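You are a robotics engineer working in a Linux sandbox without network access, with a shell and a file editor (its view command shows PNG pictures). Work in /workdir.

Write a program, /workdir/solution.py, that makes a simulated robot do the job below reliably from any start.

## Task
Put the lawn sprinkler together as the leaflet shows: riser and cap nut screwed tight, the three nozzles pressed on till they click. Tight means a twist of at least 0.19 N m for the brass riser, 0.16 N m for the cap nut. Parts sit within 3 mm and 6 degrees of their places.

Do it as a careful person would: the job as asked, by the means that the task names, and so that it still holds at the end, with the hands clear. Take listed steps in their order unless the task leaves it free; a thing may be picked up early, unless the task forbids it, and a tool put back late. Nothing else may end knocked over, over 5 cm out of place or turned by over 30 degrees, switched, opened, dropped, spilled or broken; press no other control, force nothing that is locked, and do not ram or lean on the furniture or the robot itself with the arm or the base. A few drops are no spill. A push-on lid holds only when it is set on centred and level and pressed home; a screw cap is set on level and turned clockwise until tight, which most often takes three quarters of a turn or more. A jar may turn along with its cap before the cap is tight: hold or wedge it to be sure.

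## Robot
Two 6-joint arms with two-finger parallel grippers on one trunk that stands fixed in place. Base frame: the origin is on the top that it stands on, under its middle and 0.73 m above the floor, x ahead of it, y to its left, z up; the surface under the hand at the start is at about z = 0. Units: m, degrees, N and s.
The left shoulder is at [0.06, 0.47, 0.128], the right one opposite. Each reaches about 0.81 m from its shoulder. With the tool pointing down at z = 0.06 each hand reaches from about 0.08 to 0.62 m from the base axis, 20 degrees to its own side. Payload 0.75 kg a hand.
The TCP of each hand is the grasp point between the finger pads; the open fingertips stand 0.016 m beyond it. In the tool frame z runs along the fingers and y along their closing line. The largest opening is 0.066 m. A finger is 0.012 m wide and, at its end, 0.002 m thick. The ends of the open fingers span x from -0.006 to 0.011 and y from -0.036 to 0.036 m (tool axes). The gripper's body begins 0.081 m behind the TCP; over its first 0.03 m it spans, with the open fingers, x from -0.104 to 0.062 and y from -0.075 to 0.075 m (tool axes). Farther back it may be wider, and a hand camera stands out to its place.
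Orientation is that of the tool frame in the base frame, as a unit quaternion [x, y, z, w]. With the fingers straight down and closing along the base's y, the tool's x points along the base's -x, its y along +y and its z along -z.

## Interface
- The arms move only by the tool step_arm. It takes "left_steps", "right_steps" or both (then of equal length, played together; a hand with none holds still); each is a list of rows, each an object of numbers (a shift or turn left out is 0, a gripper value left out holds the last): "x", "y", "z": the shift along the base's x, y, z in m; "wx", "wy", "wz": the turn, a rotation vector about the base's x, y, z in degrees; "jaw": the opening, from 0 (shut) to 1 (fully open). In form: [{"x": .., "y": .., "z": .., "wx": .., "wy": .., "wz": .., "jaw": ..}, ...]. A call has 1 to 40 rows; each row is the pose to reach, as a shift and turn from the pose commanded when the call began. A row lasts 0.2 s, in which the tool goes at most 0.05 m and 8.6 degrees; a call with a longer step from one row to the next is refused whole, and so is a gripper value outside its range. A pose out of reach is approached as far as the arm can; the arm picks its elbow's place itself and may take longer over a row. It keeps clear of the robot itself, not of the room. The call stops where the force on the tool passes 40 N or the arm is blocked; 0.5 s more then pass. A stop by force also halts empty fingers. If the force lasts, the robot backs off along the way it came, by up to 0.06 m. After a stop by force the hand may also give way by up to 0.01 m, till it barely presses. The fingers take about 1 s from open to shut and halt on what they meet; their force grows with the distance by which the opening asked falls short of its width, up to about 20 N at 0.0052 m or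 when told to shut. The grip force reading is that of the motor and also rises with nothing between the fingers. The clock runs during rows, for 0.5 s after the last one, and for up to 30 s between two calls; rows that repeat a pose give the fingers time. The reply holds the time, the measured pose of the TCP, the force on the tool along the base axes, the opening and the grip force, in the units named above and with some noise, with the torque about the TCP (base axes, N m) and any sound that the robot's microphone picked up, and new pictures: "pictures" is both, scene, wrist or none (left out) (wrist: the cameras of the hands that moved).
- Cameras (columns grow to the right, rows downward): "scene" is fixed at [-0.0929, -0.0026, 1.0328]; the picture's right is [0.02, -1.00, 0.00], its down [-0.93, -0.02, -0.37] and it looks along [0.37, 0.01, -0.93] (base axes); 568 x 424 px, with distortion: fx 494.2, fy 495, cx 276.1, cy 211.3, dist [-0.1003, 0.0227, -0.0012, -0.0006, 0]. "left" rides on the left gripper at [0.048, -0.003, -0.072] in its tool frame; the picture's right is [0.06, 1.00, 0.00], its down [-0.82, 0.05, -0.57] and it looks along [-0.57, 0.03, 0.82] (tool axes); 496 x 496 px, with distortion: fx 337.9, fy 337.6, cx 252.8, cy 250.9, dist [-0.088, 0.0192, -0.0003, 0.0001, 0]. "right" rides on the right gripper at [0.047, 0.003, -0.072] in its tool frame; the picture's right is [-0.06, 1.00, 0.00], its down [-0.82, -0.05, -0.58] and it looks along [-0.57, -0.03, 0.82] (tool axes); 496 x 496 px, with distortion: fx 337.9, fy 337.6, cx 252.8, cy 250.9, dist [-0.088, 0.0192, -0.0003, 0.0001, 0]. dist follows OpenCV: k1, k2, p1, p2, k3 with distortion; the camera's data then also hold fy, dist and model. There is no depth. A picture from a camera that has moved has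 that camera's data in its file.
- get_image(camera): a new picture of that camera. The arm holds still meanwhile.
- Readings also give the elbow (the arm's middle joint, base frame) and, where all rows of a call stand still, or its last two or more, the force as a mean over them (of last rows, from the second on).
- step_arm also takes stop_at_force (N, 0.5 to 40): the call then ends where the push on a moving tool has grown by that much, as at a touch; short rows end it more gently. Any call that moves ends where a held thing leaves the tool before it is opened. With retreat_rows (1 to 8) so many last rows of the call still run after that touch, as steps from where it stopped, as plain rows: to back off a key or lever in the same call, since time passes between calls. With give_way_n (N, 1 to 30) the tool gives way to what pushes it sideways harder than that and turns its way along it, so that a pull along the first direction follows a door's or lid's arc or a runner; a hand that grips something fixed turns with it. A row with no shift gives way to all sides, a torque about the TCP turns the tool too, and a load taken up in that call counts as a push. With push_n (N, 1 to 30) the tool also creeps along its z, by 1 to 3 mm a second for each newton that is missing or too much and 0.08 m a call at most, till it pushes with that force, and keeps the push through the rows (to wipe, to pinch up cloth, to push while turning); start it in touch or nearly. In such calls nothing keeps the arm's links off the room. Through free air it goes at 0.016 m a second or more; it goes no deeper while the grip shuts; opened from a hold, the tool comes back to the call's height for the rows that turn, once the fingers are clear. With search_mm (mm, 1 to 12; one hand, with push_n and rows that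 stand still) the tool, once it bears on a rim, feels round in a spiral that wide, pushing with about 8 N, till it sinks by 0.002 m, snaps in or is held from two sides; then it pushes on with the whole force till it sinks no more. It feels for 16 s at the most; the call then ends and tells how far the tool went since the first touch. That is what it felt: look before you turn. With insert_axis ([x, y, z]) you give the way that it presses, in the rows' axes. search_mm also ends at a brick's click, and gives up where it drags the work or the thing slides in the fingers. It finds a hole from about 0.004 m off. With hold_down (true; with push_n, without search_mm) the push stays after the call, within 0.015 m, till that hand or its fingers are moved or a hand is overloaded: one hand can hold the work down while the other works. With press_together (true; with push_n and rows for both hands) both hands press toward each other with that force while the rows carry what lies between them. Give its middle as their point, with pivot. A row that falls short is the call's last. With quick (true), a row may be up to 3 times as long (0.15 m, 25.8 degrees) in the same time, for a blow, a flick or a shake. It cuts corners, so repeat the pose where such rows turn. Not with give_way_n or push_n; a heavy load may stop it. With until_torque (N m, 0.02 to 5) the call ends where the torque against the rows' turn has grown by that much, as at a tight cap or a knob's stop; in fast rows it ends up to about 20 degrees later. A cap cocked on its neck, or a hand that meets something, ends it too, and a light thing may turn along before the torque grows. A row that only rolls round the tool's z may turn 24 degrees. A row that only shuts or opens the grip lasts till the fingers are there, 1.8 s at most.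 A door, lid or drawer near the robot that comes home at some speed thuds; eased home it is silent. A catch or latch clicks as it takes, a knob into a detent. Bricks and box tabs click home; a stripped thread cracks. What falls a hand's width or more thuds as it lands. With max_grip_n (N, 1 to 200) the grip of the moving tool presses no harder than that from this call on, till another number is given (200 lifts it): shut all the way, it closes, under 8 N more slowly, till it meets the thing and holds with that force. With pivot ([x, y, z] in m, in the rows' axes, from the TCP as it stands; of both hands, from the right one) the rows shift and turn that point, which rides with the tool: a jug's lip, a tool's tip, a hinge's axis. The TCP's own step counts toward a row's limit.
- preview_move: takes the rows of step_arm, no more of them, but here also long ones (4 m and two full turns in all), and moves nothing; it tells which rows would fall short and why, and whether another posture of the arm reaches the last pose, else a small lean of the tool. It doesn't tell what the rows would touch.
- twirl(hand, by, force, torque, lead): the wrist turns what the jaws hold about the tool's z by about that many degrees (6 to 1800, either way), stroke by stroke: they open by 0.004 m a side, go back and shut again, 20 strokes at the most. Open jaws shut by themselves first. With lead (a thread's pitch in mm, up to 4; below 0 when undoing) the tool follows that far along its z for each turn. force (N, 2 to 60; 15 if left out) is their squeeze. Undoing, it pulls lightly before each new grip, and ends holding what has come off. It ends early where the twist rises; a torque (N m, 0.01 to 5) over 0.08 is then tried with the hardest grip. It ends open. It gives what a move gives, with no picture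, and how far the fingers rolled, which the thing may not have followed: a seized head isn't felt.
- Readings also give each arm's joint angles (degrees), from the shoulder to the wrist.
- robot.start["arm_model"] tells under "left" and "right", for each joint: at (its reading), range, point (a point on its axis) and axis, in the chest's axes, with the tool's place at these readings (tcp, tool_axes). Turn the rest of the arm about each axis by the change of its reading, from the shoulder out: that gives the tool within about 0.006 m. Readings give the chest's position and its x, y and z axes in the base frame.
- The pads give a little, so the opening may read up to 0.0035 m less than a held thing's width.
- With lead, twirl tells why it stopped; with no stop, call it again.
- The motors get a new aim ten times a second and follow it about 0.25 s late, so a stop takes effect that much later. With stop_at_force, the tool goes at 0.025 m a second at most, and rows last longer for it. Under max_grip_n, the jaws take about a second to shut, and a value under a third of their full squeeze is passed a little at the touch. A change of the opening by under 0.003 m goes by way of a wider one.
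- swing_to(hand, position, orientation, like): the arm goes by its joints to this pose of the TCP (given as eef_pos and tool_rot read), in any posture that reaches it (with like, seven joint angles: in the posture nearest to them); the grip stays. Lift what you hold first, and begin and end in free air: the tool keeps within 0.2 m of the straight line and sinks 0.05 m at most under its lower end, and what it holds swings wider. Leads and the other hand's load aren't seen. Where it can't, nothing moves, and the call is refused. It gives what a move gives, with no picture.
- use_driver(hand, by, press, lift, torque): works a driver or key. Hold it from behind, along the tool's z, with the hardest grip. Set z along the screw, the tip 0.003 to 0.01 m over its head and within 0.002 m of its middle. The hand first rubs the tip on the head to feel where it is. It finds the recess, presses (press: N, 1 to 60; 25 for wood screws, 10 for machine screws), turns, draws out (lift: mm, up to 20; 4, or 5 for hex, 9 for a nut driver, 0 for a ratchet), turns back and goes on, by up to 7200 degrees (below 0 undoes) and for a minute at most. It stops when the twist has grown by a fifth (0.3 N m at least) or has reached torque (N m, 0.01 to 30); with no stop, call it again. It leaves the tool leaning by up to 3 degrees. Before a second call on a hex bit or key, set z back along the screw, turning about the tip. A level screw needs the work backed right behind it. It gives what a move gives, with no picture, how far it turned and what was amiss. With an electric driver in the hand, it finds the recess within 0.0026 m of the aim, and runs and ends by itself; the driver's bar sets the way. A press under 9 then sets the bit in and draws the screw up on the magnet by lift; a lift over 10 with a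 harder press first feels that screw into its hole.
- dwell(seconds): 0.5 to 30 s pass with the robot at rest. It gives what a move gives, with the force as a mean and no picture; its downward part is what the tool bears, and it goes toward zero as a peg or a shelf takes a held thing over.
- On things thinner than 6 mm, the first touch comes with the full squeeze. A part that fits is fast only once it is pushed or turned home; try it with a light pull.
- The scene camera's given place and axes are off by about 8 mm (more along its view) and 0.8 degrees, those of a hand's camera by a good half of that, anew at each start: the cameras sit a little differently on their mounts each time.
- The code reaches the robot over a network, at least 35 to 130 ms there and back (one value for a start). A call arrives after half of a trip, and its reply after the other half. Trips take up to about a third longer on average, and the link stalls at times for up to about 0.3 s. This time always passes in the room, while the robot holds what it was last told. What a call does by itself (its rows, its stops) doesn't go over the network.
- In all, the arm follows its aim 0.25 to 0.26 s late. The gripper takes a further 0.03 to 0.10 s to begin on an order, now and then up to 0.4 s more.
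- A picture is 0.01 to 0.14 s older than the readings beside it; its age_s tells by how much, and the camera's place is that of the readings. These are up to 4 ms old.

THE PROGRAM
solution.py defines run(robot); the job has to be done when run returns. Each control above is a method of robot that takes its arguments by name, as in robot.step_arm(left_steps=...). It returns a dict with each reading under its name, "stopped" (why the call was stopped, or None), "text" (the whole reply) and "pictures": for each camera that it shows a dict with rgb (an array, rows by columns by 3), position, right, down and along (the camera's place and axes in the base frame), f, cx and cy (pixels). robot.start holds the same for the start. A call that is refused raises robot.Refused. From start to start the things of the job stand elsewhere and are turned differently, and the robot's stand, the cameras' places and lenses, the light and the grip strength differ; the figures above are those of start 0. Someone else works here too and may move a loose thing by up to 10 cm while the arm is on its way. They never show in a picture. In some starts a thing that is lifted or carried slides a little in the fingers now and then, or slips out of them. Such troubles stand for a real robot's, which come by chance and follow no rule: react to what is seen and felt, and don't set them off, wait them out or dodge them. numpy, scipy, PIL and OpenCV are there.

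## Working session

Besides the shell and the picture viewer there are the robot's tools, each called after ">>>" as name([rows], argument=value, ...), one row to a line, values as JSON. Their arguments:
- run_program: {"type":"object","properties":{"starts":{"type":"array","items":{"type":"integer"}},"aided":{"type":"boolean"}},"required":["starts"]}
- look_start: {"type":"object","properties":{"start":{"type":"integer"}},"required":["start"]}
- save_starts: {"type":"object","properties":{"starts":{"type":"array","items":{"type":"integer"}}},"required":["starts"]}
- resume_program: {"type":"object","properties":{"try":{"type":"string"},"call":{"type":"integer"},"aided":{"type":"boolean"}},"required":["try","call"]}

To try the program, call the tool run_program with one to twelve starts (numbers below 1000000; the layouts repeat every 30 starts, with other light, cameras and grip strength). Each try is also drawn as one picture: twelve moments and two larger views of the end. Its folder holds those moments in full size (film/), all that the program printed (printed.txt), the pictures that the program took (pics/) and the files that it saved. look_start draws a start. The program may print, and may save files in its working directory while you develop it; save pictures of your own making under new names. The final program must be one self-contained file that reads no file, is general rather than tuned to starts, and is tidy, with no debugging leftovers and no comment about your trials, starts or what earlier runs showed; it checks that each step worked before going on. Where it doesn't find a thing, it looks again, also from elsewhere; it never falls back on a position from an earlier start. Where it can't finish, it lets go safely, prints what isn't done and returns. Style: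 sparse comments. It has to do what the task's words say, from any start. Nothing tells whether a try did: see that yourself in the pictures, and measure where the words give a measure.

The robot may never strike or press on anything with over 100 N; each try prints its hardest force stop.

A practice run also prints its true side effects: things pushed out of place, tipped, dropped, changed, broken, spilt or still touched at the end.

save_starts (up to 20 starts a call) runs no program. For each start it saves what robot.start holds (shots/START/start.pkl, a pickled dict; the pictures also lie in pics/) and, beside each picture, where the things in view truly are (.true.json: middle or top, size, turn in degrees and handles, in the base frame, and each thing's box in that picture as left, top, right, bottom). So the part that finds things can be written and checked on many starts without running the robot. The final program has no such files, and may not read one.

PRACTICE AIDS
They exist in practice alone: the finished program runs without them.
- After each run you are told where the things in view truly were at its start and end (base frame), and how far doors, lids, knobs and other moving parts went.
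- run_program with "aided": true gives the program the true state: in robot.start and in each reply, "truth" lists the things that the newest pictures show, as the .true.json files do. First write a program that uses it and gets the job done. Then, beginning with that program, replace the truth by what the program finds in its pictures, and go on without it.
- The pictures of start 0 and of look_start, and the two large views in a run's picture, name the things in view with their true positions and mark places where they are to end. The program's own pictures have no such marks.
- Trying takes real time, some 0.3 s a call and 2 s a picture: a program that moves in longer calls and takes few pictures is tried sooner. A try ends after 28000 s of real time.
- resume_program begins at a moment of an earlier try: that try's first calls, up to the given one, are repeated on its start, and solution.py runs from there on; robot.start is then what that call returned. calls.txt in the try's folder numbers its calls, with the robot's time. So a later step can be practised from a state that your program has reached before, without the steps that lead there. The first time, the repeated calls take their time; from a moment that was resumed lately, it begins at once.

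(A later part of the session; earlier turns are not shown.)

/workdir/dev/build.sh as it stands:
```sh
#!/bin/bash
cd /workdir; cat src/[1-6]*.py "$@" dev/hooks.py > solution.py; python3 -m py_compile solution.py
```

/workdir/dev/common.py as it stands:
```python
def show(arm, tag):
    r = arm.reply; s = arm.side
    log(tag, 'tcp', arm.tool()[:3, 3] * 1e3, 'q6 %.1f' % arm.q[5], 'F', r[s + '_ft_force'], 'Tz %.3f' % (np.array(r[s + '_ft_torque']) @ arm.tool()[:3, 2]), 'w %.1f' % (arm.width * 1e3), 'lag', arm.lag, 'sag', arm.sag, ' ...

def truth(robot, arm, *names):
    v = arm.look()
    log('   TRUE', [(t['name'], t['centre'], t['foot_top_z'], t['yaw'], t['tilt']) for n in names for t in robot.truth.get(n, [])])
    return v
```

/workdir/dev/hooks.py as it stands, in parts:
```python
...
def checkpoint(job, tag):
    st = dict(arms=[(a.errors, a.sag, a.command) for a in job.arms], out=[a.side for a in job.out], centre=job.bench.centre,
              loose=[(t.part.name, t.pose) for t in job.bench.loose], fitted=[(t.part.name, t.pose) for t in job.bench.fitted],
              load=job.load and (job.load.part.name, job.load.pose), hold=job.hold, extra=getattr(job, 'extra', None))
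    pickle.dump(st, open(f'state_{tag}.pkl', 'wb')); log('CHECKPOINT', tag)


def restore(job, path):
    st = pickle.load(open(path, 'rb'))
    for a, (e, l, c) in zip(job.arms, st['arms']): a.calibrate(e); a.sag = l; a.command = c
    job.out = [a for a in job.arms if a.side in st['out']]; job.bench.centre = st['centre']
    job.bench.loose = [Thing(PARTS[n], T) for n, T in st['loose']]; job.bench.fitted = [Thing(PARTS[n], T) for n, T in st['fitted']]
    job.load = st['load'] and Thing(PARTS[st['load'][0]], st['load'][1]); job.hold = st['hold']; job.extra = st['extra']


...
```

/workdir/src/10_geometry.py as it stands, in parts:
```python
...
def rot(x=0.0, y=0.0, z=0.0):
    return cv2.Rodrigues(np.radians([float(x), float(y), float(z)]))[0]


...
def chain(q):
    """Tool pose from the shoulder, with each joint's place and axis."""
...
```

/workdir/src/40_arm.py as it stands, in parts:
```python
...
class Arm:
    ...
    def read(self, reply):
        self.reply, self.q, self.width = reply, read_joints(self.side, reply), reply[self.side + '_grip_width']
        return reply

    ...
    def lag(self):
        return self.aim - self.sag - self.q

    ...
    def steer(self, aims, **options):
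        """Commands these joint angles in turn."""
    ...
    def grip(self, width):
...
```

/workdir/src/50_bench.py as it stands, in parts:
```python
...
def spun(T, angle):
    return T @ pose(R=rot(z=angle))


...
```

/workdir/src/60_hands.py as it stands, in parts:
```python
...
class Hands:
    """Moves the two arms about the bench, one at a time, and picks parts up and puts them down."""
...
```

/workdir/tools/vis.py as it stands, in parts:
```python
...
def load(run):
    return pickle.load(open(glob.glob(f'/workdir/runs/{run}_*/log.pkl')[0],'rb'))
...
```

View /workdir/view/a.png

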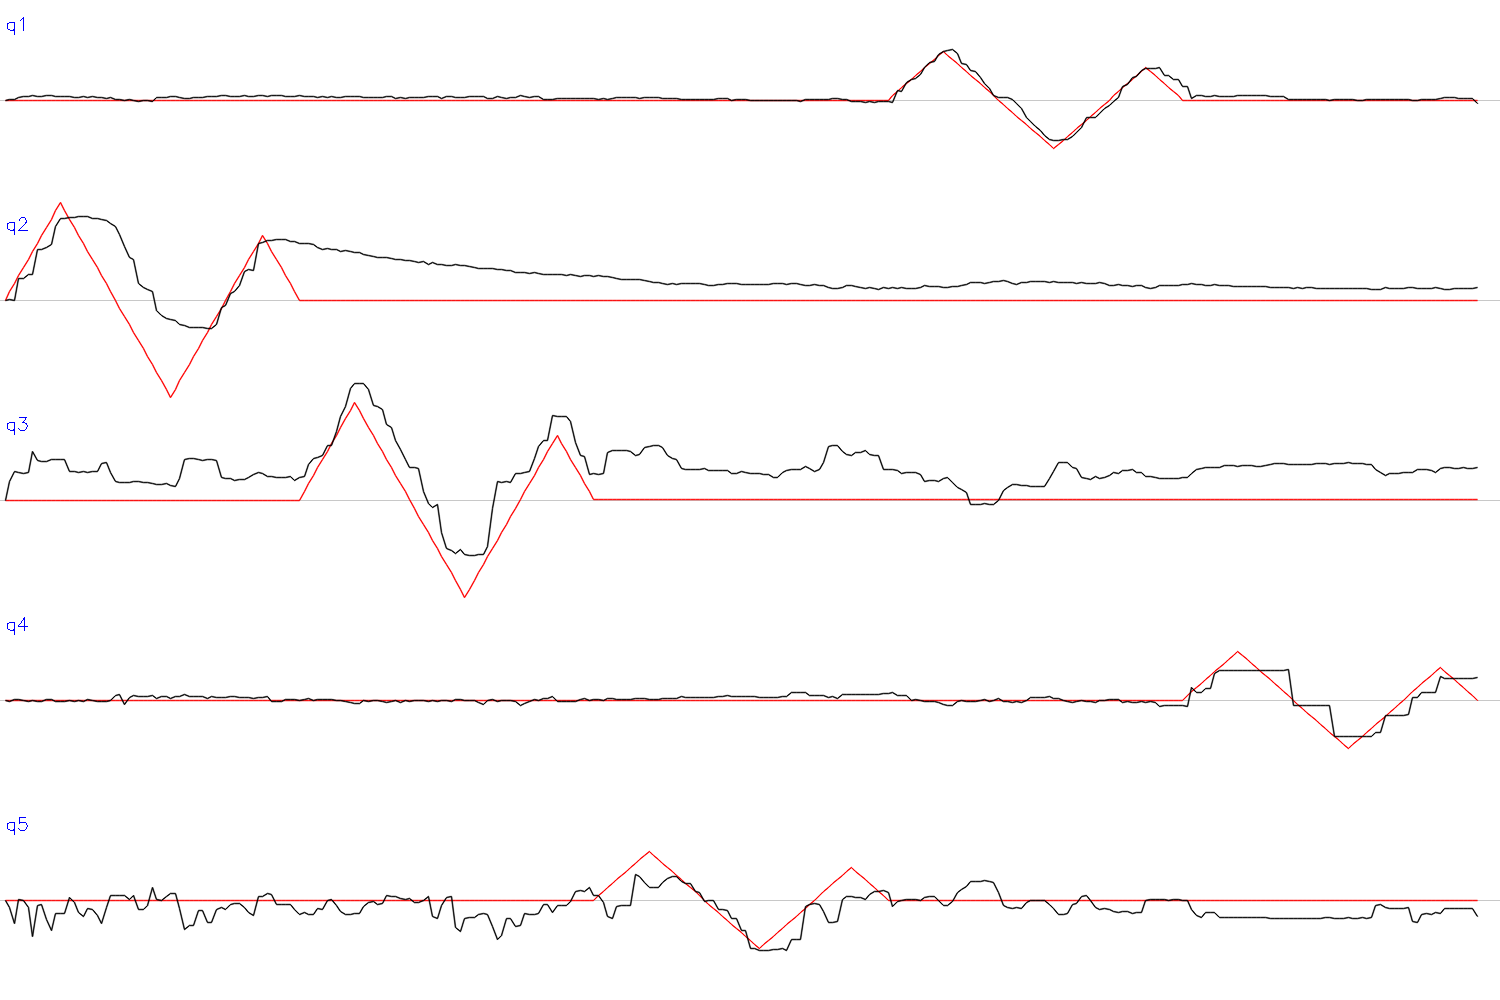

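```bash
cd /workdir; cat > dev/exp7.py <<'E'
def run(robot):
    job = Hands(robot); restore(job, '/workdir/runs/014_start7/state_riser_on.pkl'); arm = job.arms[1]
    E6 = np.eye(6)[5]
    def roll(by, step, **o):
        n = int(abs(by) / step - 1e-6) + 1; a = arm.aim
        return arm.steer([a + E6 * by * (i + 1) / n for i in range(n)], **o)
    show(arm, 'start')
    roll(135 - arm.q[5], 12); show(arm, 'stroke'); truth(robot, arm, 'brass riser', 'sprinkler foot')
    for k in range(3):
        arm.grip(.061); roll(-135 - arm.q[5], 22); show(arm, 'back'); arm.grip(0); show(arm, 'grip')
        if k < 1:
            roll(270, 12, until_torque=.15); show(arm, 'stroke'); truth(robot, arm, 'brass riser', 'sprinkler foot')
        else:
            for i in range(27):
                roll(10, 5); show(arm, 'turn')
                if i % 4 == 3: truth(robot, arm, 'brass riser', 'sprinkler foot')

LIMIT = 400
E
dev/build.sh dev/common.py dev/exp7.py
```

```text
(no output)
```

>>> resume_program(try="014_start7", call=98, aided=true)

```text
start 7: the program ran to its end; ended at 223 s after 82 calls; force stops 0; side effects: sprinkler riser is still touched; picture: runs/015_start7/film.png
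truly, at the start (base frame, m): grit screen middle [0.209, -0.272, 0.014], turned 144.0 degrees; bearing bush middle [0.246, -0.08, 0.018], turned -175.0 degrees; three-arm rotor middle [0.342, 0.236, 0.024], turned 4.0 degrees; brass riser middle [0.35, -0.336, 0.052], turned -170.0 degrees; cap nut middle [0.283, -0.185, 0.023], turned 23.0 degrees; arm nozzle middle [0.42, -0.292, 0.024], turned -79.0 degrees; arm nozzle middle [0.24, -0.121, 0.024], turned -57.0 degrees; arm nozzle middle [0.353, -0.443, 0.012], turned -39.0 degrees; sprinkler foot middle [0.384, -0.07, 0.034], turned -90.0 degrees; grey work board middle [0.365, -0.07, 0.006], turned -90.0 degrees; leaflet middle [0.629, -0.053, 0.133], turned -90.0 degrees; washing basket middle [0.325, -0.63, 0.043], turned -90.0 degrees; blue t-shirt middle [0.333, -0.653, 0.048], its own corners (two of the hem, then the upper outer ends) [[0.427, -0.644, 0.008], [0.323, -0.672, 0.006], [0.414, -0.524, 0.016], [0.402, -0.712, 0.005]], the middle of its top edge [0.223, -0.62, 0.009], 12% lying open; grease tin middle [0.67, -0.49, 0.031], turned -90.0 degrees
truly, at the end (base frame, m): bearing bush middle [0.246, -0.08, 0.018], turned -175.0 degrees; three-arm rotor middle [0.341, 0.236, 0.024], turned 4.0 degrees; brass riser middle [0.364, -0.071, 0.084], turned -8.0 degrees; cap nut middle [0.283, -0.185, 0.023], turned 23.0 degrees; arm nozzle middle [0.42, -0.292, 0.024], turned -79.0 degrees; arm nozzle middle [0.24, -0.121, 0.024], turned -57.0 degrees; arm nozzle middle [0.353, -0.443, 0.012], turned -39.0 degrees; sprinkler foot middle [0.383, -0.071, 0.034], turned -90.0 degrees; grey work board middle [0.365, -0.07, 0.006], turned -90.0 degrees; leaflet middle [0.629, -0.053, 0.133], turned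 -90.0 degrees
calls 83 real 111 cpu 1
```

```bash
cd /workdir; cut -c1-230 runs/015_start7/out.txt | sed 's/sag \[[^]]*\]//; s/F \[[^]]*\]//'
```

```text
[0] start tcp [366.19 -70.54  68.85] q6 -6.5  Tz -0.018 w 48.9 lag [ 0.09 -0.56  0.7   0.25 -0.5  -0.2 ]  t 125.9 
[1] stroke tcp [366.05 -70.49  68.45] q6 134.2  Tz -0.081 w 49.2 lag [ 0.12 -0.46  0.44  0.14 -0.17  0.58]  t 128.9 
[2]    TRUE [('brass riser', [0.365, -0.07, 0.088], [0.048, 0.127], 84.0, 0), ('sprinkler foot', [0.384, -0.07, 0.034], [0.012, 0.056], -90.0, 0)]
[4] back tcp [363.99 -69.55  68.52] q6 -134.2  Tz -0.042 w 61.2 lag [-0.07 -0.39  0.34 -0.02 -0.2  -0.29]  t 134.9 
[6] grip tcp [364.33 -70.65  68.53] q6 -134.3  Tz 0.049 w 49.2 lag [-0.01 -0.39  0.34  0.1  -0.39 -0.17]  t 137.3 
[7] stroke tcp [365.91 -71.93  68.67] q6 135.0  Tz -0.045 w 49.2 lag [ 0.14 -0.31  0.24  0.31 -0.28  0.52]  t 146.1 
[8]    TRUE [('brass riser', [0.365, -0.07, 0.086], [0.047, 0.126], 172.0, 0), ('sprinkler foot', [0.384, -0.07, 0.034], [0.012, 0.056], -90.0, 0)]
[10] back tcp [362.98 -69.59  69.7 ] q6 -134.8  Tz 0.019 w 61.2 lag [-0.19 -0.23  0.29  0.06 -0.36 -0.41]  t 151.1 
[12] grip tcp [364.64 -70.9   69.48] q6 -134.9  Tz 0.037 w 49.2 lag [ 0.05 -0.21  0.22  0.07 -0.27 -0.3 ]  t 153.4 
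[13] turn tcp [364.59 -70.69  69.46] q6 -126.1  Tz -0.048 w 49.2 lag [ 0.03 -0.2   0.19  0.07 -0.2   0.87]  t 154.4 
[14] turn tcp [364.56 -70.58  69.47] q6 -115.9  Tz -0.097 w 49.2 lag [ 0.02 -0.2   0.2   0.07 -0.19  0.71]  t 155.4 
[15] turn tcp [364.65 -70.43  69.48] q6 -106.0  Tz -0.131 w 49.2 lag [ 0.02 -0.21  0.22  0.05 -0.17  0.78]  t 156.3 
[16] turn tcp [364.81 -70.34  69.44] q6 -95.9  Tz -0.099 w 49.2 lag [ 0.03 -0.22  0.22  0.06 -0.11  0.7 ]  t 157.3 
[17]    TRUE [('brass riser', [0.365, -0.07, 0.086], [0.047, 0.126], 134.0, 0), ('sprinkler foot', [0.384, -0.07, 0.034], [0.012, 0.056], -90.0, 0)]
[18] turn tcp [364.92 -70.11  69.36] q6 -85.8  Tz -0.079 w 49.2 lag [ 0.01 -0.22  0.2   0.08 -0.01  0.62]  t 159.1 
[19] turn tcp [365.04 -69.98  69.5 ] q6 -75.3  Tz -0.020 w 49.2 lag [-0.04 -0.21  0.21  0.22  0.02  0.07]  t 160.1 
[20] turn tcp [365.12 -69.87  69.4 ] q6 -65.7  Tz -0.092 w 49.2 lag [-0.05 -0.18  0.14  0.26  0.15  0.51]  t 161.1 
[21] turn tcp [365.29 -69.96  69.38] q6 -55.5  Tz -0.081 w 49.2 lag [-0.08 -0.2   0.17  0.39  0.13  0.29]  t 162.0 
[22]    TRUE [('brass riser', [0.364, -0.07, 0.086], [0.046, 0.125], 94.0, 0), ('sprinkler foot', [0.383, -0.07, 0.034], [0.012, 0.056], -90.0, 0)]
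[23] turn tcp [365.53 -69.89  69.38] q6 -45.3  Tz -0.033 w 49.2 lag [-0.03 -0.18  0.14  0.31  0.22  0.15]  t 163.8 
[24] turn tcp [365.7 -69.9  69.4] q6 -35.2  Tz -0.038 w 49.2 lag [-0.05 -0.19  0.15  0.4   0.23 -0.01]  t 164.8 
[25] turn tcp [365.88 -69.98  69.63] q6 -25.5  Tz -0.041 w 48.9 lag [-0.02 -0.2   0.22  0.36  0.15  0.29]  t 165.8 
[26] turn tcp [366.03 -70.08  69.8 ] q6 -15.5  Tz -0.036 w 48.9 lag [-0.03 -0.17  0.2   0.45  0.17  0.36]  t 166.8 
[27]    TRUE [('brass riser', [0.364, -0.07, 0.086], [0.046, 0.125], 53.0, 0), ('sprinkler foot', [0.383, -0.07, 0.034], [0.012, 0.056], -90.0, 0)]
[28] turn tcp [365.92 -70.26  69.95] q6 -5.6  Tz -0.071 w 48.9 lag [-0.05 -0.15  0.19  0.51  0.12  0.4 ]  t 168.6 
[29] turn tcp [366.06 -70.31  70.16] q6 4.7  Tz -0.078 w 48.9 lag [-0.04 -0.12  0.18  0.54  0.13  0.09]  t 169.8 
[30] turn tcp [366.11 -70.51  70.24] q6 14.6  Tz -0.094 w 48.9 lag [-0.05 -0.13  0.23  0.6   0.04  0.27]  t 170.8 
[31] turn tcp [366.28 -70.69  70.26] q6 24.2  Tz -0.110 w 48.9 lag [-0.02 -0.12  0.21  0.6   0.05  0.59]  t 171.8 
[32]    TRUE [('brass riser', [0.364, -0.071, 0.086], [0.046, 0.125], 14.0, 0), ('sprinkler foot', [0.383, -0.071, 0.034], [0.012, 0.056], -90.0, 0)]
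[33] turn tcp [366.26 -70.8   70.32] q6 34.3  Tz -0.105 w 48.9 lag [-0.02 -0.12  0.21  0.63  0.01  0.51]  t 173.5 
[34] turn tcp [366.16 -71.02  70.33] q6 44.5  Tz -0.062 w 49.2 lag [-0.02 -0.12  0.23  0.63 -0.07  0.29]  t 174.5 
[35] turn tcp [366.18 -71.12  70.32] q6 54.1  Tz -0.078 w 49.2 lag [ 0.03 -0.14  0.25  0.51 -0.12  0.71]  t 175.4 
[36] turn tcp [366.14 -71.29  70.34] q6 64.1  Tz -0.100 w 49.2 lag [ 0.06 -0.14  0.27  0.48 -0.19  0.68]  t 176.4 
[37]    TRUE [('brass riser', [0.364, -0.071, 0.085], [0.046, 0.125], -27.0, 0), ('sprinkler foot', [0.383, -0.071, 0.034], [0.012, 0.056], -90.0, 0)]
[38] turn tcp [366.12 -71.42  70.33] q6 74.5  Tz -0.126 w 49.2 lag [ 0.08 -0.13  0.25  0.43 -0.2   0.32]  t 178.2 
[39] turn tcp [366.27 -71.58  70.17] q6 84.1  Tz -0.100 w 49.2 lag [ 0.15 -0.17  0.28  0.3  -0.25  0.68]  t 179.3 
[40] turn tcp [366.17 -71.72  69.99] q6 94.5  Tz -0.063 w 49.2 lag [ 0.17 -0.19  0.29  0.27 -0.29  0.32]  t 180.3 
[41] turn tcp [366.04 -71.89  70.03] q6 104.6  Tz -0.096 w 49.2 lag [ 0.16 -0.14  0.21  0.3  -0.26  0.2 ]  t 181.2 
[42]    TRUE [('brass riser', [0.364, -0.071, 0.085], [0.046, 0.125], -68.0, 0), ('sprinkler foot', [0.383, -0.071, 0.034], [0.012, 0.056], -90.0, 0)]
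[43] turn tcp [365.94 -71.9   69.92] q6 114.4  Tz -0.070 w 49.2 lag [ 0.18 -0.15  0.2   0.21 -0.26  0.38]  t 183.0 
[44] turn tcp [365.78 -71.95  69.92] q6 124.4  Tz -0.059 w 49.2 lag [ 0.16 -0.13  0.18  0.24 -0.28  0.4 ]  t 184.0 
[45] turn tcp [365.43 -71.65  70.  ] q6 134.2  Tz -0.096 w 49.2 lag [ 0.12 -0.11  0.15  0.19 -0.24  0.6 ]  t 185.0 
[47] back tcp [363.72 -69.5   70.69] q6 -134.3  Tz -0.008 w 61.2 lag [-0.07 -0.13  0.31 -0.1  -0.27 -0.45]  t 189.2 
[49] grip tcp [364.57 -71.07  70.52] q6 -134.5  Tz 0.044 w 49.2 lag [ 0.04 -0.06  0.16  0.11 -0.29 -0.27]  t 191.6 
[50] turn tcp [364.48 -71.    70.51] q6 -125.3  Tz -0.118 w 49.2 lag [ 0.03 -0.06  0.17  0.08 -0.29  0.5 ]  t 192.6 
[51] turn tcp [364.49 -70.81  70.51] q6 -115.4  Tz -0.073 w 49.2 lag [ 0.03 -0.04  0.14  0.06 -0.21  0.65]  t 193.6 
[52] turn tcp [364.59 -70.73  70.41] q6 -105.2  Tz -0.101 w 49.2 lag [ 0.02 -0.02  0.07  0.09 -0.09  0.44]  t 194.6 
[53] turn tcp [364.65 -70.69  70.39] q6 -95.4  Tz -0.083 w 49.2 lag [ 0.03 -0.03  0.09  0.09 -0.09  0.63]  t 195.6 
[54]    TRUE [('brass riser', [0.364, -0.071, 0.085], [0.045, 0.124], -136.0, 0), ('sprinkler foot', [0.383, -0.07, 0.034], [0.012, 0.056], -90.0, 0)]
[55] turn tcp [364.7  -70.53  70.41] q6 -84.7  Tz -0.025 w 49.2 lag [-0.02 -0.01  0.06  0.19 -0.01 -0.03]  t 197.3 
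[56] turn tcp [364.98 -70.36  70.59] q6 -75.2  Tz -0.074 w 49.2 lag [-0.02 -0.02  0.11  0.24  0.01  0.48]  t 198.3 
[57] turn tcp [365.01 -70.21  70.59] q6 -64.9  Tz -0.113 w 49.2 lag [-0.06  0.01  0.05  0.3   0.13  0.11]  t 199.3 
[58] turn tcp [365.1  -70.24  70.58] q6 -55.0  Tz -0.036 w 49.2 lag [-0.02  0.01  0.06  0.24  0.13  0.26]  t 200.3 
[59]    TRUE [('brass riser', [0.364, -0.071, 0.085], [0.045, 0.124], -177.0, 0), ('sprinkler foot', [0.383, -0.071, 0.034], [0.012, 0.056], -90.0, 0)]
[60] turn tcp [365.23 -70.26  70.68] q6 -45.1  Tz -0.079 w 49.2 lag [-0.01  0.01  0.06  0.26  0.13  0.31]  t 202.0 
[61] turn tcp [365.33 -70.17  70.8 ] q6 -34.9  Tz -0.039 w 49.2 lag [-0.05 -0.    0.11  0.36  0.11  0.11]  t 203.1 
[62] turn tcp [365.41 -70.32  70.94] q6 -24.8  Tz -0.045 w 49.2 lag [-0.08 -0.05  0.23  0.48 -0.06  0.02]  t 204.1 
[63] turn tcp [365.45 -70.31  70.89] q6 -14.9  Tz 0.003 w 49.2 lag [-0.09 -0.07  0.25  0.53 -0.08  0.1 ]  t 205.2 
[64]    TRUE [('brass riser', [0.364, -0.071, 0.084], [0.045, 0.124], 143.0, 0), ('sprinkler foot', [0.383, -0.071, 0.034], [0.012, 0.056], -90.0, 0)]
[65] turn tcp [365.57 -70.36  70.91] q6 -5.3  Tz -0.110 w 48.9 lag [-0.09 -0.06  0.24  0.56 -0.06  0.52]  t 206.9 
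[66] turn tcp [365.68 -70.35  71.05] q6 4.6  Tz -0.092 w 48.9 lag [-0.1  -0.09  0.32  0.62 -0.14  0.63]  t 207.9 
[67] turn tcp [365.73 -70.46  71.02] q6 14.9  Tz -0.120 w 48.9 lag [-0.07 -0.1   0.33  0.56 -0.17  0.35]  t 208.9 
[68] turn tcp [365.77 -70.55  71.12] q6 24.5  Tz -0.038 w 49.2 lag [-0.07 -0.08  0.32  0.59 -0.17  0.72]  t 209.9 
[69]    TRUE [('brass riser', [0.364, -0.071, 0.084], [0.045, 0.124], 104.0, 0), ('sprinkler foot', [0.383, -0.071, 0.034], [0.012, 0.056], -90.0, 0)]
[70] turn tcp [365.78 -70.62  71.2 ] q6 34.8  Tz -0.102 w 49.2 lag [-0.07 -0.05  0.28  0.61 -0.14  0.43]  t 211.7 
[71] turn tcp [365.86 -70.75  71.18] q6 45.0  Tz -0.095 w 49.2 lag [-0.06 -0.06  0.28  0.61 -0.16  0.21]  t 212.6 
[72] turn tcp [365.97 -71.15  71.14] q6 54.7  Tz -0.122 w 49.2 lag [-0.01 -0.05  0.26  0.58 -0.21  0.56]  t 213.6 
[73] turn tcp [365.87 -71.27  71.15] q6 64.9  Tz -0.119 w 49.2 lag [ 0.02 -0.05  0.28  0.51 -0.27  0.32]  t 214.6 
[74]    TRUE [('brass riser', [0.364, -0.071, 0.084], [0.044, 0.124], 63.0, 0), ('sprinkler foot', [0.383, -0.071, 0.034], [0.012, 0.056], -90.0, 0)]
[75] turn tcp [365.83 -71.41  71.04] q6 74.8  Tz -0.103 w 49.2 lag [ 0.05 -0.04  0.23  0.43 -0.24  0.41]  t 216.3 
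[76] turn tcp [365.88 -71.5   70.88] q6 84.9  Tz -0.119 w 49.5 lag [ 0.11 -0.06  0.24  0.31 -0.27  0.32]  t 217.3 
[77] turn tcp [365.78 -71.53  70.85] q6 94.9  Tz -0.089 w 49.5 lag [ 0.14 -0.08  0.27  0.21 -0.33  0.35]  t 218.3 
[78] turn tcp [365.65 -71.56  70.78] q6 105.1  Tz -0.033 w 49.2 lag [ 0.16 -0.11  0.3   0.14 -0.39  0.14]  t 219.4 
[79]    TRUE [('brass riser', [0.364, -0.071, 0.084], [0.044, 0.123], 22.0, 0), ('sprinkler foot', [0.383, -0.071, 0.034], [0.012, 0.056], -90.0, 0)]
[80] turn tcp [365.59 -71.65  70.78] q6 114.9  Tz -0.062 w 49.2 lag [ 0.13 -0.1   0.28  0.22 -0.4   0.34]  t 221.1 
[81] turn tcp [365.52 -71.65  70.69] q6 124.9  Tz -0.128 w 49.2 lag [ 0.12 -0.1   0.27  0.23 -0.4   0.31]  t 222.1 
[82] turn tcp [365.23 -71.37  70.6 ] q6 134.7  Tz -0.086 w 49.2 lag [ 0.09 -0.11  0.27  0.19 -0.38  0.51]  t 223.1 
```

```bash
cd /workdir; tail -1 runs/015_start7/calls.txt; cat > dev/exp7.py <<'E'
def run(robot):
    job = Hands(robot); restore(job, '/workdir/runs/014_start7/state_riser_on.pkl'); arm = job.arms[1]
    E6 = np.eye(6)[5]
    arm.command = spun(arm.command, -arm.lag[5] + .5)
    def roll(by, step, **o):
        n = int(abs(by) / step - 1e-6) + 1; a = arm.aim
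        return arm.steer([a + E6 * by * (i + 1) / n for i in range(n)], **o)
    show(arm, 'start')
    for k in range(2):
        arm.grip(.061); roll(-135 - arm.q[5], 22); show(arm, 'back'); arm.grip(0); show(arm, 'grip'); checkpoint(job, f'grip{k}')
        for i in range(27):
            roll(10, 5); show(arm, 'turn')
            if i % 5 == 4: truth(robot, arm, 'brass riser', 'sprinkler foot')
            if arm.lag[5] > 12 or arm.reply['stopped']: return truth(robot, arm, 'brass riser', 'sprinkler foot')

LIMIT = 400
E
dev/build.sh dev/common.py dev/exp7.py
```

```text
180 223.1 s step_arm
```

>>> resume_program(try="015_start7", call=180, aided=true)

```text
start 7: the program ran to its end; ended at 256 s after 29 calls; force stops 0; side effects: none; picture: runs/016_start7/film.png
truly, at the start (base frame, m): grit screen middle [0.209, -0.272, 0.014], turned 144.0 degrees; bearing bush middle [0.246, -0.08, 0.018], turned -175.0 degrees; three-arm rotor middle [0.342, 0.236, 0.024], turned 4.0 degrees; brass riser middle [0.35, -0.336, 0.052], turned -170.0 degrees; cap nut middle [0.283, -0.185, 0.023], turned 23.0 degrees; arm nozzle middle [0.42, -0.292, 0.024], turned -79.0 degrees; arm nozzle middle [0.24, -0.121, 0.024], turned -57.0 degrees; arm nozzle middle [0.353, -0.443, 0.012], turned -39.0 degrees; sprinkler foot middle [0.384, -0.07, 0.034], turned -90.0 degrees; grey work board middle [0.365, -0.07, 0.006], turned -90.0 degrees; leaflet middle [0.629, -0.053, 0.133], turned -90.0 degrees; washing basket middle [0.325, -0.63, 0.043], turned -90.0 degrees; blue t-shirt middle [0.333, -0.653, 0.048], its own corners (two of the hem, then the upper outer ends) [[0.427, -0.644, 0.008], [0.323, -0.672, 0.006], [0.414, -0.524, 0.016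], [0.402, -0.712, 0.005]], the middle of its top edge [0.223, -0.62, 0.009], 12% lying open; grease tin middle [0.67, -0.49, 0.031], turned -90.0 degrees
truly, at the end (base frame, m): bearing bush middle [0.246, -0.08, 0.018], turned -175.0 degrees; three-arm rotor middle [0.341, 0.236, 0.024], turned 4.0 degrees; brass riser middle [0.369, -0.062, 0.083], turned -141.0 degrees; cap nut middle [0.283, -0.185, 0.023], turned 23.0 degrees; arm nozzle middle [0.24, -0.121, 0.024], turned -57.0 degrees; arm nozzle middle [0.353, -0.443, 0.012], turned -39.0 degrees; sprinkler foot middle [0.388, -0.064, 0.034], turned -97.0 degrees; grey work board middle [0.365, -0.07, 0.006], turned -90.0 degrees; leaflet middle [0.629, -0.053, 0.133], turned -90.0 degrees; blue tray middle [0.295, 0.74, 0.018], turned -90.0 degrees
calls 30 real 35 cpu 1
```

```bash
cd /workdir; cut -c1-230 runs/016_start7/out.txt | sed 's/sag \[[^]]*\]//; s/F \[[^]]*\]//; s/lag \[.* \(-\?[0-9.]\+\) *\]/lag6 \1/'
```

```text
[0] start tcp [365.4  -71.45  70.79] q6 134.7  Tz -0.115 w 49.2 lag6 0.5  t 223.1 
[2] back tcp [363.5  -68.73  69.93] q6 -134.4  Tz 0.023 w 61.2 lag6 -0.62  t 227.3 
[4] grip tcp [364.23 -71.07  69.88] q6 -134.5  Tz 0.074 w 49.2 lag6 -0.48  t 229.9 
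[4] CHECKPOINT grip0
[5] turn tcp [364.26 -70.91  69.9 ] q6 -125.6  Tz -0.079 w 49.2 lag6 0.58  t 230.9 
[6] turn tcp [364.28 -70.79  69.88] q6 -115.5  Tz -0.106 w 49.2 lag6 0.47  t 231.8 
[7] turn tcp [364.3  -70.66  69.91] q6 -105.3  Tz -0.135 w 49.2 lag6 0.3  t 232.8 
[8] turn tcp [364.35 -70.53  69.99] q6 -95.5  Tz -0.101 w 49.5 lag6 0.49  t 233.8 
[9] turn tcp [364.37 -70.35  69.9 ] q6 -85.4  Tz -0.058 w 49.5 lag6 0.37  t 234.8 
[10]    TRUE [('brass riser', [0.364, -0.071, 0.083], [0.044, 0.123], -57.0, 0), ('sprinkler foot', [0.383, -0.071, 0.034], [0.012, 0.056], -90.0, 0)]
[11] turn tcp [364.44 -70.28  69.91] q6 -75.4  Tz -0.073 w 49.5 lag6 0.39  t 236.6 
[12] turn tcp [364.58 -70.3   69.9 ] q6 -65.3  Tz -0.079 w 49.2 lag6 0.31  t 237.6 
[13] turn tcp [364.75 -70.16  69.92] q6 -55.0  Tz -0.112 w 49.2 lag6 -0.  t 238.6 
[14] turn tcp [364.81 -70.21  69.98] q6 -45.1  Tz -0.037 w 49.2 lag6 0.11  t 239.6 
[15] turn tcp [365.03 -70.25  69.84] q6 -35.2  Tz -0.082 w 49.2 lag6 0.19  t 240.5 
[16]    TRUE [('brass riser', [0.364, -0.071, 0.083], [0.044, 0.123], -107.0, 0), ('sprinkler foot', [0.383, -0.071, 0.034], [0.012, 0.056], -90.0, 0)]
[17] turn tcp [365.13 -70.31  69.97] q6 -25.9  Tz -0.182 w 49.2 lag6 0.88  t 242.4 
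[18] turn tcp [365.28 -70.19  69.95] q6 -16.9  Tz -0.404 w 49.2 lag6 1.93  t 243.5 
[19] turn tcp [365.48 -70.35  70.1 ] q6 -7.4  Tz -0.435 w 48.9 lag6 2.38  t 244.4 
[20] turn tcp [364.58 -71.49  70.24] q6 1.8  Tz -0.607 w 50.1 lag6 3.18  t 245.4 
[21] turn tcp [361.56 -71.2   70.05] q6 12.5  Tz -0.493 w 49.8 lag6 2.51  t 246.4 
[22]    TRUE [('brass riser', [0.364, -0.068, 0.083], [0.044, 0.123], -136.0, 0), ('sprinkler foot', [0.383, -0.069, 0.034], [0.012, 0.056], -92.0, 0)]
[23] turn tcp [359.06 -69.59  69.89] q6 22.1  Tz -0.555 w 48.9 lag6 2.88  t 248.2 
[24] turn tcp [355.25 -68.02  69.95] q6 33.9  Tz -0.297 w 46.8 lag6 1.09  t 249.3 
[25] turn tcp [352.28 -65.92  70.09] q6 43.7  Tz -0.336 w 44.4 lag6 1.3  t 250.9 
[26] turn tcp [348.68 -62.5   69.77] q6 54.7  Tz -0.185 w 40.5 lag6 0.35  t 252.4 
[27] turn tcp [339.38 -55.46  70.73] q6 66.0  Tz 0.041 w 0.0 lag6 -0.98  t 254.1 
[28]    TRUE [('brass riser', [0.369, -0.062, 0.083], [0.044, 0.123], -141.0, 0), ('sprinkler foot', [0.388, -0.064, 0.034], [0.012, 0.056], -97.0, 0)]
[29]    TRUE [('brass riser', [0.369, -0.062, 0.083], [0.044, 0.123], -141.0, 0), ('sprinkler foot', [0.388, -0.064, 0.034], [0.012, 0.056], -97.0, 0)]
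```

```bash
cd /workdir; cat > /tmp/a.py <<'E'
exec(open('/workdir/dev/offline.py').read())
D=pickle.load(open('runs/010_start7/D.pkl','rb'))
for n in (6,10):
    E=np.array([d[3]-d[1][-1] for d in D if d[0]==('ring',n)]); P=np.array([rot(z=-d[3][0])@(chain(d[3])[0][:3,3]-chain(d[1][-1])[0][:3,3]) for d in D if d[0]==('ring',n)])*1e3
    print('ring',n,E.mean(0).round(2),E.std(0).round(2),P.std(0).round(2))
for n,idle in ((1,0),(2,0),(4,0),(8,0),(4,2)):
  for k in (1,2,3,4):
    S=[d for d in D if d[0]==('down',n,idle,k)]
    P=np.array([rot(z=-d[3][0])@(chain(d[3])[0][:3,3]-chain(d[1][-1])[0][:3,3]) for d in S])*1e3
    print(n,idle,k,P.mean(0).round(2),P.std(0).round(2))
E
timeout 100 python3 /tmp/a.py; python3 - <<'E'
import cv2,glob
im=cv2.imread('/workdir/runs/014_start18/pics/000_scene.png'); print(im.shape)
E
ls runs/004_start0/pics | head -40; ls view
```

```text
ring 6 [-0.12  0.37  0.68  0.34  0.24 -0.24] [0.05 0.32 0.18 0.08 0.12 0.07] [0.66 0.52 2.87]
ring 10 [-0.1   0.33  0.8   0.3   0.17 -0.11] [0.03 0.28 0.13 0.08 0.11 0.1 ] [0.43 0.47 2.24]
1 0 1 [-3.03  0.29 -3.09] [0.23 1.01 3.85]
1 0 2 [-3.47  0.33 -2.19] [0.29 1.1  3.56]
1 0 3 [-3.    0.23 -0.62] [0.15 0.93 2.71]
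1 0 4 [-3.24  0.24  0.12] [0.33 1.   2.54]
2 0 1 [-2.92 -0.6  -3.55] [0.37 0.64 2.82]
2 0 2 [-3.12 -0.61 -2.02] [0.27 0.69 2.56]
2 0 3 [-3.05 -0.52 -0.86] [0.45 0.65 2.35]
2 0 4 [-3.32 -0.57 -0.21] [0.46 0.55 2.24]
4 0 1 [-2.74  0.06 -1.14] [0.12 1.1  2.97]
4 0 2 [-2.8  -0.07  0.42] [0.44 1.02 2.86]
4 0 3 [-2.89 -0.03  0.8 ] [0.45 0.94 2.45]
4 0 4 [-3.03 -0.08  1.48] [0.39 0.98 2.1 ]
8 0 1 [-2.87 -0.02 -3.59] [0.36 0.89 4.51]
8 0 2 [-2.76  0.01 -1.71] [0.38 0.89 3.22]
8 0 3 [-3.   -0.09 -1.11] [0.38 0.87 3.32]
8 0 4 [-3.11 -0.07 -0.23] [0.32 0.81 3.03]
4 2 1 [-2.89 -0.32 -2.18] [0.21 1.1  2.73]
4 2 2 [-3.05 -0.25 -0.65] [0.25 1.02 2.48]
4 2 3 [-2.92 -0.3   0.5 ] [0.41 1.   2.07]
4 2 4 [-3.05 -0.2   1.31] [0.47 0.89 2.27]
(424, 568, 3)
000_left.json
000_left.png
000_right.json
000_right.png
000_scene.json
000_scene.png
003_left.json
003_left.png
005_left.json
005_left.png
007_left.json
007_left.png
010_left.json
010_left.png
012_left.json
012_left.png
014_left.json
014_left.png
016_left.json
016_left.png
018_left.json
018_left.png
021_left.json
021_left.png
a.png
m0.png
m1.png
m2.png
m3.png
m4.png
```

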